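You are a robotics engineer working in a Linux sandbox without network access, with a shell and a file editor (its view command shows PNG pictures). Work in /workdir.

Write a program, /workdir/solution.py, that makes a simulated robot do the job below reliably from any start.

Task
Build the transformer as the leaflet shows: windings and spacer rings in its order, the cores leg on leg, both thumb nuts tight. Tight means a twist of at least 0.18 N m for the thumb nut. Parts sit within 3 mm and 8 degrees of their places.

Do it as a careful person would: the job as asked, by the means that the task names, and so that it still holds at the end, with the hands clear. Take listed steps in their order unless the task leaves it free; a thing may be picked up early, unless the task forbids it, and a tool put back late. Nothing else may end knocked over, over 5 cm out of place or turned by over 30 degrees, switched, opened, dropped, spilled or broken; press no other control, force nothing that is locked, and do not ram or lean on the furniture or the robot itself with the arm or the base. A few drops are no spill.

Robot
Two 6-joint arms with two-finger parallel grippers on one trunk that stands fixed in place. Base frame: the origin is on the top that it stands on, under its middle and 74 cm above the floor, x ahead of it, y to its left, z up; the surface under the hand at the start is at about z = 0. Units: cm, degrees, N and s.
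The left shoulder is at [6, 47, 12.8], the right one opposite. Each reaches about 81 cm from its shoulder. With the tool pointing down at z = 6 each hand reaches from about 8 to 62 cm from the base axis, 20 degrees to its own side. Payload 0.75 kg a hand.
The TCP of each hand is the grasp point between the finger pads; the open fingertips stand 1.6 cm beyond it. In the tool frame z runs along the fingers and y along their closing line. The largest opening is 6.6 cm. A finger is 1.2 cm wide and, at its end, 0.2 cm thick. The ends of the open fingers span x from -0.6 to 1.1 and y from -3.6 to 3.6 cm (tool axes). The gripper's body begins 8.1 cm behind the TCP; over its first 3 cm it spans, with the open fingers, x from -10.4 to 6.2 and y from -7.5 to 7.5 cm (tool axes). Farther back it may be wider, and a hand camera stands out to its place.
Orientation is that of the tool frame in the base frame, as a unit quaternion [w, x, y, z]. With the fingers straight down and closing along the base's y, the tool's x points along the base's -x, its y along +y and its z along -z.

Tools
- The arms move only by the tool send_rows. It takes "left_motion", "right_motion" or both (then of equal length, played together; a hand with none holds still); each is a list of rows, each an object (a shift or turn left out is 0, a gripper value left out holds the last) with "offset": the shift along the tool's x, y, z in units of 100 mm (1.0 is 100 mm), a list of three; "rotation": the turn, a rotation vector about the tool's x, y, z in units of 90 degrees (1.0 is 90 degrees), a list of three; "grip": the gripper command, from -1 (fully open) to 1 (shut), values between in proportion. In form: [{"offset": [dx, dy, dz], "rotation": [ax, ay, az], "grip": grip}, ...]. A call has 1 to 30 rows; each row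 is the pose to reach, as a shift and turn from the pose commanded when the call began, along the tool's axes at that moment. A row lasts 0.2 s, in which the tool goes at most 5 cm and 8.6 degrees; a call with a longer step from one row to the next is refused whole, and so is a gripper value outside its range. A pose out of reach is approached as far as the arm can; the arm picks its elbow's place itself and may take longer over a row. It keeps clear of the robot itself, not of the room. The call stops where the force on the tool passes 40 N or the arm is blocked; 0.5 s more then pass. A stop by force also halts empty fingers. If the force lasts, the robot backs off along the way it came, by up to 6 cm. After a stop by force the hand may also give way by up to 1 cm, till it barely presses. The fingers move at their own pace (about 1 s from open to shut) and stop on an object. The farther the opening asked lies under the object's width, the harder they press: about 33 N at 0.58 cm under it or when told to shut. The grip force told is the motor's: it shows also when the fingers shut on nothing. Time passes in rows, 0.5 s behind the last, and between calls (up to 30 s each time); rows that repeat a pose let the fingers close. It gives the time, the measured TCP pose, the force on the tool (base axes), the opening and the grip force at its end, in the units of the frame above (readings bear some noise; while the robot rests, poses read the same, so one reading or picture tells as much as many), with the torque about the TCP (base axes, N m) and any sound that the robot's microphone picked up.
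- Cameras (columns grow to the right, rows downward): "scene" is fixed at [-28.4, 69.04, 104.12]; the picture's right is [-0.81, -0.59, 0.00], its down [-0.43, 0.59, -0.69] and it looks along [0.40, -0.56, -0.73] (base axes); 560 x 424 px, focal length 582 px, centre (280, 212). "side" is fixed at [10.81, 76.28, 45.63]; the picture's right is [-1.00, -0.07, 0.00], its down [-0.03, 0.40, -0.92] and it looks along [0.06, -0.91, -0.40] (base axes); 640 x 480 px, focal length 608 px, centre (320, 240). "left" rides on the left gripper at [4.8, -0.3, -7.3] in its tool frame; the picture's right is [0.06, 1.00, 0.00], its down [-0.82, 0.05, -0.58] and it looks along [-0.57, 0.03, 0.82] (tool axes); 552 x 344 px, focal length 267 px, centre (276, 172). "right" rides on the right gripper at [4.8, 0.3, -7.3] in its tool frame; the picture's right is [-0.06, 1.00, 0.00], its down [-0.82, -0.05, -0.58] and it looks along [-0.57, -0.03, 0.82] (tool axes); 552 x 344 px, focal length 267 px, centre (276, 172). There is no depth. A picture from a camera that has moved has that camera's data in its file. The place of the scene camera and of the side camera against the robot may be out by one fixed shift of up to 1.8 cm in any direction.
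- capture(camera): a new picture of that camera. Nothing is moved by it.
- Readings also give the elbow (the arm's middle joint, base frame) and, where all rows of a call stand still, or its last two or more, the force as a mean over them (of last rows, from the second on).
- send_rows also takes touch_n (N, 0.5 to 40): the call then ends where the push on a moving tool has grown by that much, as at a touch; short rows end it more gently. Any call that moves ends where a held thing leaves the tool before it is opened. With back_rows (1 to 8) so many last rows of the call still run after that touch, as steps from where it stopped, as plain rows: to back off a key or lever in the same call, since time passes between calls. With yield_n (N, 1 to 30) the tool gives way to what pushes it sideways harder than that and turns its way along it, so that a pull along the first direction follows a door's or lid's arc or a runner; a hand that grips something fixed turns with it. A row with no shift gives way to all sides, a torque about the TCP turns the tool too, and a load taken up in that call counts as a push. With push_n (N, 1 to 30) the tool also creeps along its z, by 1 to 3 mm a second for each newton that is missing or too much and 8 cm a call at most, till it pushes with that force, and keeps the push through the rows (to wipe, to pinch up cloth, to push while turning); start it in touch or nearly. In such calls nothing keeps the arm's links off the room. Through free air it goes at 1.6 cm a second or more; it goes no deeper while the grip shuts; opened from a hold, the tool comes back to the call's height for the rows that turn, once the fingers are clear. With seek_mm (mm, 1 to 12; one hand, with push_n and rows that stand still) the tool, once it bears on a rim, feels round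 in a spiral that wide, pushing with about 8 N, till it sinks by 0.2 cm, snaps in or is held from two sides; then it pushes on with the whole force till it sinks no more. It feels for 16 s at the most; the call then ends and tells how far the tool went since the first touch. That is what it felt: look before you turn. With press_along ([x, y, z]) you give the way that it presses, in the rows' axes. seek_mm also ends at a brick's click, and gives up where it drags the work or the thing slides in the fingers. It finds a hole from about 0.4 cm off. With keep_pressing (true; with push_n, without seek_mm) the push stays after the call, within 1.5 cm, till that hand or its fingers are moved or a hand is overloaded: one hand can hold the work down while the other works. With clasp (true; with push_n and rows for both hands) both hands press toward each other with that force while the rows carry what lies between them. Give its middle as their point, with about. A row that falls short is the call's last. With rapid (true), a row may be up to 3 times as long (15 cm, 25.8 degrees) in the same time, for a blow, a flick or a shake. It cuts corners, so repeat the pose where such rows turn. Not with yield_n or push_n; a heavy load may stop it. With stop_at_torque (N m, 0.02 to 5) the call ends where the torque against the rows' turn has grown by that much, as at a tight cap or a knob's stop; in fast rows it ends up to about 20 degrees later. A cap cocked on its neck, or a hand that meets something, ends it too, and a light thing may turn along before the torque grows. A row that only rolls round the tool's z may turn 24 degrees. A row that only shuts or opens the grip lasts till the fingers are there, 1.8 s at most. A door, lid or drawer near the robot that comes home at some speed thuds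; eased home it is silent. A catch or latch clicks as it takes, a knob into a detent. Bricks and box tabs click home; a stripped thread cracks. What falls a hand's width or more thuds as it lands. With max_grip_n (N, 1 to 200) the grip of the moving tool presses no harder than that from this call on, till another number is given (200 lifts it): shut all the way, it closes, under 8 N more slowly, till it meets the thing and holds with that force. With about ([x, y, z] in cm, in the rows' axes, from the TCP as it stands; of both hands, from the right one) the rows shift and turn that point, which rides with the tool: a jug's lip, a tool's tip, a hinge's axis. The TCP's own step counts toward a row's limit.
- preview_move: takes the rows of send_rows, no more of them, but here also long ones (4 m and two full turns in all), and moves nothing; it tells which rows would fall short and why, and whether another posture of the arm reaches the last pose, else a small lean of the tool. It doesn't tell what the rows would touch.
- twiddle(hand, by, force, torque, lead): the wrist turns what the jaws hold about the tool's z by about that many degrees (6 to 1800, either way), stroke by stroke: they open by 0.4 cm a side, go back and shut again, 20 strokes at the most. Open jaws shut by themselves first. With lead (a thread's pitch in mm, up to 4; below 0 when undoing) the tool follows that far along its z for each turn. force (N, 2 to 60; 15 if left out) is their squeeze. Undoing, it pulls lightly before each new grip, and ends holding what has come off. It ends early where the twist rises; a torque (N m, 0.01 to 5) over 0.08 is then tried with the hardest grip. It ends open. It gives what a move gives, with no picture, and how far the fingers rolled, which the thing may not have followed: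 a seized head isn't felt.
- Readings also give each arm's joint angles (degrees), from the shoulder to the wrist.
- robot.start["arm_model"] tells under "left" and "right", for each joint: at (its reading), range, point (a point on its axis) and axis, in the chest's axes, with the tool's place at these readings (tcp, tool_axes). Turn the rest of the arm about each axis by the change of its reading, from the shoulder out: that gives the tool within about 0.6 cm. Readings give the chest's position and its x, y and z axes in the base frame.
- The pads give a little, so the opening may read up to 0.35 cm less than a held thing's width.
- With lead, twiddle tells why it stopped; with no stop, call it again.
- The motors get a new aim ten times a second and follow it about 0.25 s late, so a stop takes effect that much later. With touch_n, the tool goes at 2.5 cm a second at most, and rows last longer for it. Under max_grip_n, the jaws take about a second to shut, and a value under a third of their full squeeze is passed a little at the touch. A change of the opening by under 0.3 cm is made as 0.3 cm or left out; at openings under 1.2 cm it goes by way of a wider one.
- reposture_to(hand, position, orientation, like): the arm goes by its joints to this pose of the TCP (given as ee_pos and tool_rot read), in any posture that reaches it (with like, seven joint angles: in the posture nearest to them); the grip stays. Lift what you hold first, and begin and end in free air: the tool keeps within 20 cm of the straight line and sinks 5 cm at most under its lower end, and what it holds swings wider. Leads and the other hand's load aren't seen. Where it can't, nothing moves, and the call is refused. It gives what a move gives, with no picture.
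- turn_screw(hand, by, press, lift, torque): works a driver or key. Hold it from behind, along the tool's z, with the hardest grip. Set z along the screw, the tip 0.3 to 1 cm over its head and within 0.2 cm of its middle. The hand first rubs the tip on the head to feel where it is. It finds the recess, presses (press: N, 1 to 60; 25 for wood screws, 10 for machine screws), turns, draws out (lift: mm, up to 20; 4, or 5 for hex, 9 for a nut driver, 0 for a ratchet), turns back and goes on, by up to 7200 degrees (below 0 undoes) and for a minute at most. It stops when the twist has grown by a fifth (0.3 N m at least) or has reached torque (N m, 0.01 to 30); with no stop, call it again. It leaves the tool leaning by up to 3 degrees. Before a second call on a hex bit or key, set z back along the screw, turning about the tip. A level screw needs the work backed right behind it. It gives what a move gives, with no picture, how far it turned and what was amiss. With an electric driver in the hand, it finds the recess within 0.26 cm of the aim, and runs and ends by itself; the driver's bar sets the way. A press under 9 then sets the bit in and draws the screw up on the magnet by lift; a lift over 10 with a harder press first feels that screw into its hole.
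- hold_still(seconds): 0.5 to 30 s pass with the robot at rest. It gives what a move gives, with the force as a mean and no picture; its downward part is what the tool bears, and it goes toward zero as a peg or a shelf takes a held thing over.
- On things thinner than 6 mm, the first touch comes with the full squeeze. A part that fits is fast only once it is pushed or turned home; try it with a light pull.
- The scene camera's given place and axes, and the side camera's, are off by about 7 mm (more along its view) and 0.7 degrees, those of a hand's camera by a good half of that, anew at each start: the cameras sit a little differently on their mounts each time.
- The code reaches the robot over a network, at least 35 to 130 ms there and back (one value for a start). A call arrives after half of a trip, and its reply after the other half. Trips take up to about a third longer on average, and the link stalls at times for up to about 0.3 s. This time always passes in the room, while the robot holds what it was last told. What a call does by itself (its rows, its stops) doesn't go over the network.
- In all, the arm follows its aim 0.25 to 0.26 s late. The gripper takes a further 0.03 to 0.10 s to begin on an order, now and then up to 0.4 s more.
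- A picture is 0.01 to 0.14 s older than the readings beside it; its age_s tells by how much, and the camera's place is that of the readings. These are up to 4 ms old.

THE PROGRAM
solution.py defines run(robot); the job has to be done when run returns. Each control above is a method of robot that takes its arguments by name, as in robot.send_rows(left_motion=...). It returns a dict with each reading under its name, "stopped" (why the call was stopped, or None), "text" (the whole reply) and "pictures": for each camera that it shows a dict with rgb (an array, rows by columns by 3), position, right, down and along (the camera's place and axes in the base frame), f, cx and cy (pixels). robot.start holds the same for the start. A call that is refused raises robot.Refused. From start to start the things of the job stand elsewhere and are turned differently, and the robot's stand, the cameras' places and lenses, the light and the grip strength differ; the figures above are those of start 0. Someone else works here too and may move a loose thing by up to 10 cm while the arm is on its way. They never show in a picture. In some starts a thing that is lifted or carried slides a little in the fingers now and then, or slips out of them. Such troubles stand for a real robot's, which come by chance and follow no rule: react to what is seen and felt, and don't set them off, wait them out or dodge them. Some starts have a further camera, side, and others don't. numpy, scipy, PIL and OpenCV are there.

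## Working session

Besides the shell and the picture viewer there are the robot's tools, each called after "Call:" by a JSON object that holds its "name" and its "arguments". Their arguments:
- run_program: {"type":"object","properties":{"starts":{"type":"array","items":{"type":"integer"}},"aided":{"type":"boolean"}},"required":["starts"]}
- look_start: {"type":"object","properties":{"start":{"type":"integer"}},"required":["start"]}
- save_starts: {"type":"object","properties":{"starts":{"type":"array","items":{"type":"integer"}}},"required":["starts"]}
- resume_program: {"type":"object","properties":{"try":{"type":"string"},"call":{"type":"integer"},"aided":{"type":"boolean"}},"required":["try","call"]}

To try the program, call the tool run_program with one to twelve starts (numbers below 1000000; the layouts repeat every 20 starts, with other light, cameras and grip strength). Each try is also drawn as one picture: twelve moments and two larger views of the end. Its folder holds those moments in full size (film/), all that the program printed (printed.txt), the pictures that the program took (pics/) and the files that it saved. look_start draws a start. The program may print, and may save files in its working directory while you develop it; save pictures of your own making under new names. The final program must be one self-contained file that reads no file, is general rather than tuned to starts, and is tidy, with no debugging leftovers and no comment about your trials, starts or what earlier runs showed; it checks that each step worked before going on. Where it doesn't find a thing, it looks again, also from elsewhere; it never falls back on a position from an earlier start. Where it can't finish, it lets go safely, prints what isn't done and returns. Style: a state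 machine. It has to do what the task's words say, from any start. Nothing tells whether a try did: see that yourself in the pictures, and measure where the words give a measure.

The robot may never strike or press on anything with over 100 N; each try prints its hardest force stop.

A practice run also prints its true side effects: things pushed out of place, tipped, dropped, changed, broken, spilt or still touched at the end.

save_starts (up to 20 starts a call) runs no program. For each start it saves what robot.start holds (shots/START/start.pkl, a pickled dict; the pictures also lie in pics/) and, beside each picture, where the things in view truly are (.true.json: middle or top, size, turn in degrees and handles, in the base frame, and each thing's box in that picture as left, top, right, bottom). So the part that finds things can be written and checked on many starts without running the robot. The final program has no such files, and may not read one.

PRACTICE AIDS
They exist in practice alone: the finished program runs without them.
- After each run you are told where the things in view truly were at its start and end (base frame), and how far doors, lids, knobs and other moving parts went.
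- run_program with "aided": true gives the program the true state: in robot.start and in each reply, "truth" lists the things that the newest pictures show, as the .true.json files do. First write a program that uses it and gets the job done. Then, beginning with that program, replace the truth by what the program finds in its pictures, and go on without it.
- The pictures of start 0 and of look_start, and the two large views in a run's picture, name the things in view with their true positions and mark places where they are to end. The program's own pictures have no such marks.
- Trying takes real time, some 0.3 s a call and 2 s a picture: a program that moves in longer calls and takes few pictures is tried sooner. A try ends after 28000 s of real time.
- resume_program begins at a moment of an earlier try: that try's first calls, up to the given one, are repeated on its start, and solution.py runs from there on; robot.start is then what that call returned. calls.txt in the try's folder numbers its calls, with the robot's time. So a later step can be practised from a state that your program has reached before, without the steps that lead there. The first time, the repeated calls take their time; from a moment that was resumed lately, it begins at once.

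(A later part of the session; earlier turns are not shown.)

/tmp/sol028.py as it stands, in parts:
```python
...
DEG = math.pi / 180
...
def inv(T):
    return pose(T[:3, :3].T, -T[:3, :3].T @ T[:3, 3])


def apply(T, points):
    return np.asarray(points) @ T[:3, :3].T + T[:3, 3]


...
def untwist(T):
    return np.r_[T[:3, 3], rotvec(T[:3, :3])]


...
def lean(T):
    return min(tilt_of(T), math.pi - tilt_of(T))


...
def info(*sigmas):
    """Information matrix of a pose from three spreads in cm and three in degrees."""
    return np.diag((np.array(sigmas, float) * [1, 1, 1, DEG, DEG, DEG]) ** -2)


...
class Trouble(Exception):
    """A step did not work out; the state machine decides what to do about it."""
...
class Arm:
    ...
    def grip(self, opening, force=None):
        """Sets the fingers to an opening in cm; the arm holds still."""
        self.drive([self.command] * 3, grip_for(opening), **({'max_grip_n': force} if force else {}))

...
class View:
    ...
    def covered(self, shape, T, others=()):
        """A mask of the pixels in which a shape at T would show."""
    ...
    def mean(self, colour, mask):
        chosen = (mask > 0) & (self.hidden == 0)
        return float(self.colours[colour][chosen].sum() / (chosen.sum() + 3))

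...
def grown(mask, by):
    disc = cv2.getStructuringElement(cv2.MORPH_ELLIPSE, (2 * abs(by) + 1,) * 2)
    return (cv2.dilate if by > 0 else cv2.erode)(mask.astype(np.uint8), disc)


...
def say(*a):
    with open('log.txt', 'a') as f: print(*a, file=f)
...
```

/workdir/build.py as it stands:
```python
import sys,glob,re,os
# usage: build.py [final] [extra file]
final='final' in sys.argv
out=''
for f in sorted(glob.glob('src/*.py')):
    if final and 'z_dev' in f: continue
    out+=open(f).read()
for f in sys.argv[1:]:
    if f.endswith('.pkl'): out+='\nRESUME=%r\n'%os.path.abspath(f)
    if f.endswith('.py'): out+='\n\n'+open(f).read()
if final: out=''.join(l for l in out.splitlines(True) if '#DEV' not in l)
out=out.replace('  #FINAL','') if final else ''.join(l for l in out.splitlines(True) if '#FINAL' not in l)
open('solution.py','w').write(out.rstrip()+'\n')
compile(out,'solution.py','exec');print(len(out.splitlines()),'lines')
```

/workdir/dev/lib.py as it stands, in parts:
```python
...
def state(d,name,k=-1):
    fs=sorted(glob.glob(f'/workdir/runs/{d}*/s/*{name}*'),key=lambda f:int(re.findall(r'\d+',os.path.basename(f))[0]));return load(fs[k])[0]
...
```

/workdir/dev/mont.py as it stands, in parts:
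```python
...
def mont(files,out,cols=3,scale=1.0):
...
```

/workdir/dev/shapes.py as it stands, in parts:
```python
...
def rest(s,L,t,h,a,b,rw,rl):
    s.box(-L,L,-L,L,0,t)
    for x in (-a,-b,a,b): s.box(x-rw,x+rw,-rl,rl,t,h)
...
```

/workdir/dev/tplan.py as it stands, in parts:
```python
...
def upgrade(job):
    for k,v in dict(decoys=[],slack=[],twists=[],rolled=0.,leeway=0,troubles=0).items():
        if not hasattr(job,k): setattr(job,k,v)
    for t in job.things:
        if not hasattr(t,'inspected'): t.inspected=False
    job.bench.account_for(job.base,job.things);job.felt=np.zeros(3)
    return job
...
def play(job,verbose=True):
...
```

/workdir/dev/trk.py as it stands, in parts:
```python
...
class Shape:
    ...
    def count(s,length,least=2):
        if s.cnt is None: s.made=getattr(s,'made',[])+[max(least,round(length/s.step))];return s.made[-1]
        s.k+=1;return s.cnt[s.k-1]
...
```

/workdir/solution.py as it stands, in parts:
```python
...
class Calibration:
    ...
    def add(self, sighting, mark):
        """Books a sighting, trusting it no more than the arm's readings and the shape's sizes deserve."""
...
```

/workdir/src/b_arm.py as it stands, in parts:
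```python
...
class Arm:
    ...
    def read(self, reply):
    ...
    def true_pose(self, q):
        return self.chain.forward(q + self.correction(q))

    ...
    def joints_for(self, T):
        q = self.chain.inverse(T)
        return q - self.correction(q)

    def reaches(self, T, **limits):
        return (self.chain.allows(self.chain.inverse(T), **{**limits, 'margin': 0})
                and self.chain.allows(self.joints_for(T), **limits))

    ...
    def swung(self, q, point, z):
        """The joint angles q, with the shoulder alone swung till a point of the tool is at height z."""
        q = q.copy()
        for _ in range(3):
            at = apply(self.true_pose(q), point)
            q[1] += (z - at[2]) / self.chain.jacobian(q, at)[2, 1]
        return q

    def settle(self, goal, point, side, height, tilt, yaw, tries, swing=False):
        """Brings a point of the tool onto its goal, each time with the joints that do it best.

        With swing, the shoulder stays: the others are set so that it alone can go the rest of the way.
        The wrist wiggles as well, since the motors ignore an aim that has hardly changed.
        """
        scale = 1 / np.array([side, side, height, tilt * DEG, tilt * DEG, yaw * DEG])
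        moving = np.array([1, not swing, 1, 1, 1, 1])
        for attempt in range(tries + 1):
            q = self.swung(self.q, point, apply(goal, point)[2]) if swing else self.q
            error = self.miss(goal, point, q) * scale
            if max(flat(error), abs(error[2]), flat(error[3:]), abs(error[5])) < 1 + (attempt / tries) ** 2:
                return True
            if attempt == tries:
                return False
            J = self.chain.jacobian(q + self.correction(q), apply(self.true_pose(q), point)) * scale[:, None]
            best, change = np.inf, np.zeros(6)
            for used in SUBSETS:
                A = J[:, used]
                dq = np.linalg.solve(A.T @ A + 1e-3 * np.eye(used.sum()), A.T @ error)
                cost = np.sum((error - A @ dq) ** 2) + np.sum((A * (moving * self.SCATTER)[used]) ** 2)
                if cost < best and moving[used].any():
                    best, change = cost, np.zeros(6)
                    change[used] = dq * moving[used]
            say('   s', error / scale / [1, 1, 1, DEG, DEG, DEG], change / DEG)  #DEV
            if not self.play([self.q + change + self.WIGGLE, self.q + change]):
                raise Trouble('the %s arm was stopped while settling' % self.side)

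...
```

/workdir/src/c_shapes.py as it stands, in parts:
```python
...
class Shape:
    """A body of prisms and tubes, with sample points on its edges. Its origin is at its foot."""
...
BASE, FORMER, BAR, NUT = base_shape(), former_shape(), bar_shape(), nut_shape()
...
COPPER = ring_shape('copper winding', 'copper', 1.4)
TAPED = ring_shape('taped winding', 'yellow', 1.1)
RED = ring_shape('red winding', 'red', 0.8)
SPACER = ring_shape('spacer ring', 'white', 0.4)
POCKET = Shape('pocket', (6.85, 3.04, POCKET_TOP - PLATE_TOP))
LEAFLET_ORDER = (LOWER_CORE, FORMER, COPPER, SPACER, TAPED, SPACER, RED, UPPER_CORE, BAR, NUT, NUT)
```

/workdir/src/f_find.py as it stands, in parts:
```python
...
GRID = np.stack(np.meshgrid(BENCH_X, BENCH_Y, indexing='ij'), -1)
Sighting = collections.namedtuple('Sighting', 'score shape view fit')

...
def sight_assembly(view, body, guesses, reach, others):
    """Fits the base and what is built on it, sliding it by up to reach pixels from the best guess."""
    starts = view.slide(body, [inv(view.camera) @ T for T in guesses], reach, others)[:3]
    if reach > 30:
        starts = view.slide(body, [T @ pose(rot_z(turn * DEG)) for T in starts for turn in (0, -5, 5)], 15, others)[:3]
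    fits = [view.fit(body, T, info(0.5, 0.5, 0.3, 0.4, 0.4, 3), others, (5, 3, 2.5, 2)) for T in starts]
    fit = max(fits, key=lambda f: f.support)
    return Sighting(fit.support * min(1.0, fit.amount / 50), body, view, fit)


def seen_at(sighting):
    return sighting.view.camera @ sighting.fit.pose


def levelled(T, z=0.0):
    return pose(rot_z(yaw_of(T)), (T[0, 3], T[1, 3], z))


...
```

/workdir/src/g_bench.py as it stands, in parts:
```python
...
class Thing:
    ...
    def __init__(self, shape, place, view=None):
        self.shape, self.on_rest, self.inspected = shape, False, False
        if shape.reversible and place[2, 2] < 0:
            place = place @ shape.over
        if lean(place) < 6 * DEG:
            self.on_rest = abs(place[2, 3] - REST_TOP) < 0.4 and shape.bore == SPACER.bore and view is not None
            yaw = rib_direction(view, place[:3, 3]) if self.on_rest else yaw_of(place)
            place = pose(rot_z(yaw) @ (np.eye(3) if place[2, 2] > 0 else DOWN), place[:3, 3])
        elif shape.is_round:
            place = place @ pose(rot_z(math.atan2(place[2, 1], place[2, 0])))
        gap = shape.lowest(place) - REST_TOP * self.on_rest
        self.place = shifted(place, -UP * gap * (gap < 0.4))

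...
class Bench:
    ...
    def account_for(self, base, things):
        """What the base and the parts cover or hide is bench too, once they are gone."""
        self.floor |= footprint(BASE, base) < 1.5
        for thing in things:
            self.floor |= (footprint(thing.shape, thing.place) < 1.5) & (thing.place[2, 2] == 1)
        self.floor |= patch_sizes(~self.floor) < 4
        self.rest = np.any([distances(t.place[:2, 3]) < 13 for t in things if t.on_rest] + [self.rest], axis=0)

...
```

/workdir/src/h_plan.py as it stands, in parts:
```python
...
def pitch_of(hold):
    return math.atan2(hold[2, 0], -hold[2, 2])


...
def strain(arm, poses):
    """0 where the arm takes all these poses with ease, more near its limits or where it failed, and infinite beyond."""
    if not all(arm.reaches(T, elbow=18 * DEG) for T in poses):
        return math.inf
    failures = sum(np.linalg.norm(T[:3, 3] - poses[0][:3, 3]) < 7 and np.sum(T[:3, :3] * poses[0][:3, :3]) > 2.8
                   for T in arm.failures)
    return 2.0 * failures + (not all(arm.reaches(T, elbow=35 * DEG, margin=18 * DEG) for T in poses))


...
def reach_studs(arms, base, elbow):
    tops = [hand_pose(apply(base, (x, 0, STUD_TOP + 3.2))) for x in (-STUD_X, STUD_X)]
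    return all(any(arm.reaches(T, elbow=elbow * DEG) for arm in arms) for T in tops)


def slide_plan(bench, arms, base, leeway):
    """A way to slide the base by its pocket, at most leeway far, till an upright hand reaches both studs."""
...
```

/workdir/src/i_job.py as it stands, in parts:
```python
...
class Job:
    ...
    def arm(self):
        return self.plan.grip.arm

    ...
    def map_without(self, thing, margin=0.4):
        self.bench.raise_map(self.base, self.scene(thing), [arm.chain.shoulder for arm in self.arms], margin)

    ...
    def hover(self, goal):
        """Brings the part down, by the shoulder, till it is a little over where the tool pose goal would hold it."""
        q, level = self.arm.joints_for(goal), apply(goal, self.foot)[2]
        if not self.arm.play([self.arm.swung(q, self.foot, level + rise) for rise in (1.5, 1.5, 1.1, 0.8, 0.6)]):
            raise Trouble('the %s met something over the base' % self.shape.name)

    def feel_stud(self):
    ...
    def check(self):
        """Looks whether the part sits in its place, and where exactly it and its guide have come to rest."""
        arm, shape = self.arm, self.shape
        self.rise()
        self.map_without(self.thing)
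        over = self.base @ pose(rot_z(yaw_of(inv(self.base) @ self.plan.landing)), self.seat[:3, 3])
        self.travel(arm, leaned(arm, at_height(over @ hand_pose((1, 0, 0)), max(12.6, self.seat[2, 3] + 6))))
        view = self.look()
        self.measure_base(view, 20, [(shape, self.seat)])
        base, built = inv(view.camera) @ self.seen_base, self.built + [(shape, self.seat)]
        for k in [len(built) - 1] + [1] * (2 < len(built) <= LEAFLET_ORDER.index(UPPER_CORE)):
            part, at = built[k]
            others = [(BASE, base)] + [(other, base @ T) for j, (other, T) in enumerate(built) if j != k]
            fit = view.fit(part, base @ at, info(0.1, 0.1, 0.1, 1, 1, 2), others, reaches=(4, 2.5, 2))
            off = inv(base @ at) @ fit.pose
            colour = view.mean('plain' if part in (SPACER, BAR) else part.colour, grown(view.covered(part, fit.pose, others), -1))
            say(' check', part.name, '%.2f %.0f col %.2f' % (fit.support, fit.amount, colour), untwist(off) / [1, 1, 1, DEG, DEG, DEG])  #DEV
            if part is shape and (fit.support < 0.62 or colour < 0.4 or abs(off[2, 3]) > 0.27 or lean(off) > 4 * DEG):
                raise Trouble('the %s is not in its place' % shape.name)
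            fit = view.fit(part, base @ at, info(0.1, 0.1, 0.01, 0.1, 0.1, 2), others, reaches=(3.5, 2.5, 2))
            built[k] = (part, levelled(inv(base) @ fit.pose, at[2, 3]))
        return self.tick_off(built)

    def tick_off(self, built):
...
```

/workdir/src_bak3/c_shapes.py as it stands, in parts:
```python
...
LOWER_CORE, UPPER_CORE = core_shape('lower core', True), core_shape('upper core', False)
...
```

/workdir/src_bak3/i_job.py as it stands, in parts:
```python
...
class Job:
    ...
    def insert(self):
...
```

```bash
cd /workdir && export OMP_NUM_THREADS=1 && cp -r src src_bak7 && cat dev/tplan.py && python3 - <<'EOF'
import re
def sub(f,a,b):
    s=open(f).read();assert s.count(a)==1,(f,a,s.count(a));open(f,'w').write(s.replace(a,b))
sub('src/h_plan.py','''    return 2.0 * failures + (not all(arm.reaches(T, elbow=35 * DEG, margin=18 * DEG) for T in poses))
''','''    if all(arm.reaches(T, elbow=35 * DEG, margin=18 * DEG) for T in poses):
        return 2.0 * failures
    return 2.0 * failures + (1 if all(arm.reaches(T, elbow=27 * DEG) for T in poses) else 4)
''')
sub('src/b_arm.py','''        moving = np.array([1, not swing, 1, 1, 1, 1])
        for attempt in range(tries + 1):
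            q = self.swung(self.q, point, apply(goal, point)[2]) if swing else self.q
''','''        moving, level = np.array([1, not swing, 1, 1, 1, 1]), apply(goal, point)[2]
        for attempt in range(tries + 1):
            q = self.swung(self.q, point, level) if swing else self.q
''')
sub('src/b_arm.py','''            if not self.play([self.q + change + self.WIGGLE, self.q + change]):
''','''            if np.abs(change[:5]).max() > 8 * DEG:
                raise Trouble('the %s arm is at the end of its reach' % self.side)
            q = self.q + change
            if swing and apply(self.true_pose(q), point)[2] < level + 0.15:
                q = self.swung(q, point, level + 0.5)
            if not self.play([q + self.WIGGLE, q]):
''')
sub('src/i_job.py','''        q, level = self.arm.joints_for(goal), apply(goal, self.foot)[2]
''','''        q, level = self.arm.joints_for(goal), apply(goal, self.foot)[2]
        if q[2] < 16 * DEG:
            raise Trouble('the seat of the %s is out of reach' % self.shape.name)
''')
s=open('src/i_job.py').read()
a=s.index("        for k in [len(built) - 1] + [1]");b=s.index("        return self.tick_off(built)\n")
s=s[:a]+'''        others = [(BASE, base)] + [(part, base @ at) for part, at in self.built]
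        fit = view.fit(shape, base @ self.seat, info(0.1, 0.1, 0.1, 1, 1, 2), others, (4, 2.5, 2))
        off = inv(base @ self.seat) @ fit.pose
        colour = view.mean('plain' if shape in (SPACER, BAR) else shape.colour, grown(view.covered(shape, fit.pose, others), -1))
        say(' check', shape.name, '%.2f %.0f col %.2f' % (fit.support, fit.amount, colour), untwist(off) / [1, 1, 1, DEG, DEG, DEG])  #DEV
        if fit.support < 0.62 or colour < 0.4 or abs(off[2, 3]) > 0.27 or lean(off) > 4 * DEG:
            raise Trouble('the %s is not in its place' % shape.name)
        rebook(view, base, built, len(self.built))
        if shape in RINGS:
            rebook(view, base, built, LEAFLET_ORDER.index(FORMER))
        if shape is UPPER_CORE:
            base = view.fit(BASE, base, BASE_SPREAD, [(part, base @ at) for part, at in built], (3, 2.5, 2)).pose
            rebook(view, base, built, LEAFLET_ORDER.index(RED))
'''+s[b:]
s=s.replace("and where exactly it and its guide have come to rest.","and where exactly it and the next one's guide have come to rest.")
open('src/i_job.py','w').write(s)
sub('src/f_find.py','''view.fit(body, T, info(0.5, 0.5, 0.3, 0.4, 0.4, 3), others''','''view.fit(body, T, BASE_SPREAD, others''')
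sub('src/f_find.py','''Sighting = collections''','''BASE_SPREAD = info(0.5, 0.5, 0.3, 0.4, 0.4, 3)
Sighting = collections''')
sub('src/f_find.py','''def seen_at(sighting):''','''def rebook(view, base, built, k):
    """Notes where part k of those built lies within its play, the base standing at base in the camera's frame."""
    shape, at = built[k]
    others = [(BASE, base)] + [(other, base @ T) for j, (other, T) in enumerate(built) if j != k]
    fit = view.fit(shape, base @ at, info(0.1, 0.1, 0.01, 0.1, 0.1, 2), others, (3.5, 2.5, 2))
    built[k] = (shape, levelled(inv(base) @ fit.pose, at[2, 3]))


def seen_at(sighting):''')
sub('src/c_shapes.py','''POCKET = Shape(''','''RINGS = (COPPER, TAPED, RED, SPACER)
POCKET = Shape(''')
sub('src/g_bench.py','shape.bore == SPACER.bore','shape in RINGS')
EOF
python3 build.py
```

```text
exec(open('/workdir/dev/lib.py').read())
def upgrade(job):
    for k,v in dict(decoys=[],slack=[],twists=[],rolled=0.,leeway=0,troubles=0).items():
        if not hasattr(job,k): setattr(job,k,v)
    for t in job.things:
        if not hasattr(t,'inspected'): t.inspected=False
    job.bench.account_for(job.base,job.things);job.felt=np.zeros(3)
    return job
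def stocked(d):
    f='/workdir/dev/stocked_%s.pkl'%d
    if os.path.exists(f): return upgrade(load(f))
    job=upgrade(state(d,'choose',0));job.plan=None;dump(job,f);return job
def mapimg(job,sc=2):
    h=job.bench.heights;im=np.dstack([np.clip(255-h*25,0,255)]*3).astype(np.uint8);im[(h>0)&(h<.6)]=(200,255,200);im[h>20]=(0,0,160)
    return cv2.resize(im[::-1,::-1],None,fx=sc,fy=sc,interpolation=cv2.INTER_NEAREST)
def play(job,verbose=True):
    job.built=[];n=0
    while len(job.built)<11 and n<20:
        n+=1;t0=time.process_time();sh=job.shape;job.leeway=0
        global say
        say=lambda *a:None
        try: job.choose()
        except Trouble as e: print(' ',sh.name,'NO PLAN',job.thing.middle,'%.1fs'%(time.process_time()-t0));job.things.remove(job.thing);job.built.append((sh,job.seat));continue
        plan=job.plan;g=plan.grip;t1=time.process_time()-t0
        line='  %-15s %-5s cost %4.1f pitch %3.0f %s %s %s %s %.1fs '%(sh.name,g.arm.side,plan.cost,pitch_of(g.hold)/DEG,'' if plan.direct else 'RELAY',g.opening,job.thing.middle[:2],'' if plan.direct else plan.landing[:2,3],t1)
        arm=g.arm
        T=job.thing.place@g.turn@g.hold;arm.q=arm.joints_for(parking(arm));t0=time.process_time()
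        try:
            job.map_without(None);p=way(job.bench,arm,backed(T,LOOK_BACK),hand_points(7),HIGH)
            job.map_without(job.thing);job.held=inv(g.hold);job.seen_base=job.base
            arm.q=arm.joints_for(leaned(arm,shifted(T,UP*LOW)))
            goal=leaned(arm,job.tool_over(HOLDS[sh].entry+1.8)) if plan.direct else leaned(arm,shifted(plan.landing@g.hold,UP*2))
            p=way(job.bench,arm,goal,np.vstack([hand_points(round(g.width)),apply(job.held,body_points(sh))]),LOW)
            if verbose or plan.cost>4: print(line,'way %.1fs'%(time.process_time()-t0),' '.join('%.0f'%apply(T,job.foot)[2] for T in p[::2]))
        except Trouble as e: print(line,'TROUBLE',e)
        job.held=None
        if plan.direct: job.things.remove(job.thing);job.built.append((sh,job.seat))
        else: job.update(Thing(sh,plan.landing@pose(rot_y(0))) if lean(plan.landing)<.1 or tilt_of(plan.landing)>1 else Thing(sh,levelled(plan.landing)))
if __name__=='__main__':
  for d in sys.argv[1:]:
    job=stocked(d);print(d,'base',job.base[:2,3],'%.0f'%(yaw_of(job.base)/DEG));play(job,not os.environ.get('Q'))
2512 lines
```

```bash
cd /workdir && export OMP_NUM_THREADS=1 && cat > /tmp/t4.py <<'EOF'
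import sys
mode=sys.argv[1];__name__='x'
exec(open('/workdir/dev/tplan.py').read())
if mode=='old':
    def strain(arm, poses):
        if not all(arm.reaches(T, elbow=18 * DEG) for T in poses):
            return math.inf
        return 0.0 + (not all(arm.reaches(T, elbow=35 * DEG, margin=18 * DEG) for T in poses))
for d in sorted(glob.glob('/workdir/runs/03[02]_start*')):
    d=os.path.basename(d)
    job=upgrade(state(d,'choose',0));job.plan=None
    print(d)
    if not reach_studs(job.arms,job.base,30):
        job.map_without(None);p=slide_plan(job.bench,job.arms,job.base,4.0)
        if p.grip: print('slide %.1f'%p.cost,p.grip.arm.side,pitch_of(p.grip.hold)/DEG,p.landing[:2,3]);job.base=p.landing;job.bench.account_for(job.base,[])
    play(job)
EOF
(python3 /tmp/t4.py old > /tmp/old.txt &  python3 /tmp/t4.py new > /tmp/new.txt; wait); diff <(sed 's/ [0-9.]*s .*//' /tmp/old.txt) <(sed 's/ [0-9.]*s .*//' /tmp/new.txt); grep -E 'slide|NO PLAN|TROUBLE' /tmp/new.txt
```

```text
58c58,59
<   taped winding   left  cost  3.4 pitch  20  6.4 [47.5  13.76] 
---
>   taped winding   left  cost  2.1 pitch   0 RELAY 6.4 [47.5  13.76] [24.  0.]
>   taped winding   right cost  0.0 pitch   0  6.4 [24.  0.] 
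70c71
<   spacer ring     left  cost  1.4 pitch -10  6.4 [29.7  -9.66] 
---
>   spacer ring     left  cost  1.4 pitch -20  6.4 [29.7  -9.66] 
121c122
<   lower core      left  cost  1.5 pitch -10  4.4 [ 8.11 17.64] 
---
>   lower core      left  cost  1.5 pitch  10  4.4 [ 8.11 17.64] 
128c129
<   upper core      left  cost  2.5 pitch -20  4.4 [24.32 16.49] 
---
>   upper core      left  cost  2.5 pitch  20  4.4 [24.32 16.49] 
slide 1.1 right 0.0 [36.23 -3.24]
```

```bash
cd /workdir && python3 build.py final && cp solution.py /tmp/final.py && python3 build.py && cat > dev/lint.py <<'EOF'
import ast,sys,re,collections,builtins
src=open(sys.argv[1]).read();tree=ast.parse(src)
loads=collections.Counter(n.id for n in ast.walk(tree) if isinstance(n,ast.Name) and isinstance(n.ctx,ast.Load))
attrs=collections.Counter(n.attr for n in ast.walk(tree) if isinstance(n,ast.Attribute) and isinstance(n.ctx,ast.Load))
G=set()
for n in tree.body:
    if isinstance(n,(ast.FunctionDef,ast.ClassDef)): G.add(n.name)
    elif isinstance(n,ast.Assign): G|={m.id for t in n.targets for m in ast.walk(t) if isinstance(m,ast.Name)}
    elif isinstance(n,(ast.Import,ast.ImportFrom)): G|={a.asname or a.name for a in n.names}
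print('unused globals',[g for g in G if not loads[g]])
print('unused attrs',{n.attr for n in ast.walk(tree) if isinstance(n,ast.Attribute) and isinstance(n.ctx,ast.Store) and not attrs[n.attr]})
for c in tree.body:
    if isinstance(c,ast.ClassDef):
        for f in c.body:
            if isinstance(f,ast.FunctionDef) and not attrs[f.name] and not f.name.startswith('__'): print('unused method',c.name,f.name)
fs=[n for n in tree.body if isinstance(n,ast.FunctionDef)]+[f for c in tree.body if isinstance(c,ast.ClassDef) for f in c.body if isinstance(f,ast.FunctionDef)]
for f in fs:
    st={n.id for n in ast.walk(f) if isinstance(n,ast.Name) and isinstance(n.ctx,ast.Store)}|{a.arg for a in ast.walk(f) if isinstance(a,ast.arg)}|{n.name for n in ast.walk(f) if isinstance(n,ast.FunctionDef) and n is not f}|{n.name for n in ast.walk(f) if isinstance(n,ast.ExceptHandler)}
    ld={n.id for n in ast.walk(f) if isinstance(n,ast.Name) and isinstance(n.ctx,ast.Load)}
    u=st-ld-{'_','self'}
    if u: print('unused local',f.name,u)
    x=ld-st-G-set(dir(builtins))
    if x: print('UNDEFINED',f.name,x)
    sh=st&G
    if sh: print('shadows',f.name,sh)
W=int(sys.argv[2]) if len(sys.argv)>2 else 120
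L=src.split('\n');print('long lines',sum(len(l)>W for l in L),max(map(len,L)))
print('blank runs',[i for i in range(len(L)-3) if not any(L[i:i+3])])
EOF
python3 dev/lint.py /tmp/final.py; awk 'length>120 {print FILENAME":"FNR": "$0}' src/[a-i]*.py | grep -v '#DEV'
```

```text
2396 lines
2512 lines
unused globals ['run']
unused attrs set()
unused method View on_level
shadows stencil {'around'}
shadows peaks {'around'}
shadows lies {'way'}
shadows line {'way'}
shadows dip {'way'}
shadows pull {'merit'}
shadows may_hold {'around'}
long lines 34 147
blank runs []
src/b_arm.py:194:             self.doubt[j] += np.diag((self.SCATTER[j] * np.array([0.25, 0.05])) ** 2) - np.outer(gain, H @ self.doubt[j])
src/b_arm.py:212:         path = [self.joints_for(T) for start, goal in zip((self.tool,) + goals, goals) for T in self.line(start, goal, step)]
src/d_eye.py:126:             T = T @ twist(np.linalg.solve(information + spread, J.T @ (weight * gap) + spread @ untwist(inv(T) @ start)))
src/d_eye.py:191:         shares = weights * (np.c_[np.cos(np.arange(8) * math.pi / 8), np.sin(np.arange(8) * math.pi / 8)] @ normals.T) ** 4
src/f_find.py:63:     fits = [view.fit(BASE, start @ pose(rot_y(a * DEG) @ rot_x(b * DEG)), info(1, 1, 2, 5, 5, 6), reaches=(8, 5, 3, 2, 2))
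src/f_find.py:138:     starts = [eye @ turned(guess, rot_z(k * turn * DEG / max(count, 1)), shape.middle) for k in range(-count, count + 1)]
src/g_bench.py:35:     return Thing(sighting.shape, levelled(shifted(seen, along_sight(sighting.view, seen[:3, 3], z) - seen[:3, 3]), z), sighting.view)
src/g_bench.py:71:     groups = [group for shape in set(LEAFLET_ORDER) for group in candidates(views, shape, REST_TOP * (shape in (RED, SPACER)), bench)
src/g_bench.py:186:         return float((z < self.loose[at]).any()) / 2 + float(((z < self.loose[at] + 1.5) & (self.loose[at] > 3)).any()) / 2
src/g_lost.py:30:     spots = [apply(seen_at(group[0]), shape.middle) for group in sorted(groups, key=merit, reverse=True) if merit(group) > 0.5]
src/g_lost.py:31:     spots += [spot for _, spot in sorted(heaps(views, shape, bench, scene), key=lambda heap: -heap[0] / (20 + flat(heap[1] - near)))]
src/g_lost.py:94:     shown = [(view.shows(view.project(apply(inv(view.camera), ball))).mean() - 0.01 * flat(view.camera[:3, 3] - middle), view)
src/h_plan.py:80:     spins = (0, -12, 12, -24, 24, 180, 168, 192, 156, 204) if thing.on_rest else range(0, 360, 15 if shape.is_round else 180)
src/h_plan.py:126:             toll = 4 * abs(T[2, 1]) + rise + (lean(T) / (32 * DEG)) ** 2 + abs(wrap(yaw_of(turn), math.pi)) * thing.on_rest
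src/h_plan.py:130:                     options.append(Grip(toll + extra + reach_cost(bench, arm, T, opening), arm, turn, inv(place) @ T, width, opening))
src/h_plan.py:156:         if cost < best.cost and grip.width == HOLDS[shape].width and tilt_of(grip.hold) > (177 if shape is NUT else 148) * DEG:
src/h_plan.py:157:             best = cheapest([Plan(cost + toll + landing_cost(bench, grip.arm, grip.hold, T, HOLDS[shape].entry), grip, T, True)
src/h_plan.py:171:         return direct_plan(bench, thing.shape, grips(bench, arms, thing, (0,) if thing.shape is NUT else GENTLE), seat).cost
src/h_plan.py:182:     return [(way * lie * DEG, way * rest * DEG, cost) for lie, rest, cost in falls for way in (1, -1)[:1 + (lie % 180 > 0)]]
src/h_plan.py:190:     spots = sorted(spots, key=lambda p: flat(p - (22, 0)) + 0.3 * flat(p - seat[:2, 3]) + 0.2 * flat(p - thing.place[:2, 3]))
src/h_plan.py:191:     moves = [(grip.cost + cost + (pitch / 32) ** 2, grip, lie, rest) for grip in options for lie, rest, cost in lies(shape, grip)
src/h_plan.py:242:     return cheapest(Plan((pitch / 17) ** 2 + sum(landing_cost(bench, arm, hold, T @ turn, STUD_TOP) for T in (base, moved)),
src/h_plan.py:273:     return shifted(T, UP * (np.maximum(np.where(tall, bench.tight[at], tops) + HEADROOM, floor) - points[:, 2]).max()), tall.any()
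src/h_plan.py:282:     hubs = [hand_pose((x, side * y, 0), yaw) for x, y in ((24, 20), (28, 30), (22, 8)) for yaw in (yaw_of(start), yaw_of(goal))]
src/i_job.py:98:         fit = max(zip([still, slid, *swung], (0, 0.03, 0.09, 0.09, 0.09)), key=lambda option: option[0].support - option[1]
src/i_job.py:275:         sighting = sight_part(view, shape, thing.place, 8 if shape is BAR else 25, 1.5, view.among(around(thing.middle, shape, self.scene(thing))))
src/i_job.py:315:         goal = shifted(goal, UP * max(shape.lowest(plan.landing) + 0.08 - shape.lowest(goal @ self.held), 0.1 - tip_height(goal)))
src/i_job.py:385:                 T = view.pull(T, T, info(0.05, 0.05, 0.05, 0.01, 0.01, 0.01), Edges(*[a[close] for a in edges]), 2.5).pose
src/i_job.py:421:         goal = shifted(self.tool_over(entry), 0.045 * math.sqrt(self.tries) * np.array([math.cos(angle), math.sin(angle), 0]))
src/i_job.py:422:         arm.settle(goal, self.foot, side=0.035, height=0.1, tilt=1.0, yaw=0.4 if self.shape is BAR else 1.0, tries=10, swing=True)
src/i_job.py:483:         colour = view.mean('plain' if shape in (SPACER, BAR) else shape.colour, grown(view.covered(shape, fit.pose, others), -1))
src/i_job.py:516:         """Gives the nut its first turn in the grip that brought it: the less, the farther it is off the wrist's axis."""
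src/i_job.py:680:             self.base = self.base @ twist(np.mean([untwist(inv(self.base) @ levelled(seen_at(s))) for s in sightings] or [np.zeros(6)], 0))
src/i_job.py:694:             return self.tick_off(self.built + [(shape, self.seat)]) if self.twists and off[2, 3] < 0.45 else self.reach_nut
```

```bash
cd /workdir; ls runs | tr '\n' ' ' | cut -c1-1500; ls runs/032_start88/pics | head -20; cat dev/mont.py
```

```text
002_start1 003_start12 004_start12 005_start4 006_start17 007_start10 007_start2 007_start9 008_start4 009_start4 010_start4 011_start4 012_start4 013_start4 014_start4 014_start5 015_start11 015_start4 016_start0 016_start1 016_start10 016_start11 016_start2 016_start3 016_start4 016_start5 016_start6 016_start7 016_start8 016_start9 017_start12 017_start13 017_start14 017_start15 017_start16 017_start17 017_start18 017_start19 018_start14 019_start14 020_start14 021_start14 022_start20 022_start24 022_start36 022_start38 023_start24 023_start31 023_start33 023_start38 024_start16 024_start18 024_start4 024_start5 025_start25 025_start36 026_start40 026_start44 026_start45 026_start51 026_start53 026_start54 026_start56 026_start58 027_start60 027_start64 027_start65 027_start71 027_start73 027_start74 027_start76 027_start78 028_start61 028_start62 028_start63 028_start66 028_start67 028_start68 028_start69 028_start70 028_start72 028_start75 028_start77 028_start79 029_start66 029_start75 030_start62 030_start66 030_start80 030_start84 030_start85 030_start91 031_start80 031_start85 032_start67 032_start81 032_start83 032_start88 032_start89 032_start90 032_start92 032_start93 032_start94 032_start95 032_start96 032_start98 
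000_left.json
000_left.png
000_right.json
000_right.png
000_scene.json
000_scene.png
000_side.json
000_side.png
005_left.json
005_left.png
007_left.json
007_left.png
009_left.json
009_left.png
012_left.json
012_left.png
014_left.json
014_left.png
016_left.json
016_left.png
import sys,cv2,numpy as np
def mont(files,out,cols=3,scale=1.0):
    ims=[]
    for f in files:
        im=cv2.imread(f) if isinstance(f,str) else f
        if im is None: continue
        if scale!=1: im=cv2.resize(im,None,fx=scale,fy=scale,interpolation=cv2.INTER_CUBIC if scale>1 else cv2.INTER_AREA)
        if isinstance(f,str): cv2.putText(im,'/'.join(f.split('/')[-3:]),(3,12),0,0.4,(0,255,255),1)
        ims.append(im)
    h=max(i.shape[0] for i in ims);w=max(i.shape[1] for i in ims)
    rows=(len(ims)+cols-1)//cols
    M=np.zeros((rows*h,cols*w,3),np.uint8)
    for k,i in enumerate(ims): M[k//cols*h:k//cols*h+i.shape[0],k%cols*w:k%cols*w+i.shape[1]]=i
    cv2.imwrite(out,M)
if __name__=='__main__':
    mont(sys.argv[4:],sys.argv[1],int(sys.argv[2]),float(sys.argv[3]))
```

```bash
cd /workdir && python3 - <<'EOF'
import sys,glob,cv2,numpy as np
sys.path.insert(0,'dev')
from mont import mont
ims=[]
for d in sorted(glob.glob('runs/03[02]_start*'))[:12]:
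    for side in('left','right'):
        f=sorted(glob.glob(d+'/pics/*_%s.png'%side))[1]
        im=cv2.imread(f)[40:260];cv2.putText(im,d[-7:]+side,(3,14),0,.5,(0,255,255),1);ims.append(im)
mont(ims,'/tmp/a.png',3,0.82)
EOF
```

```text
(no output)
```

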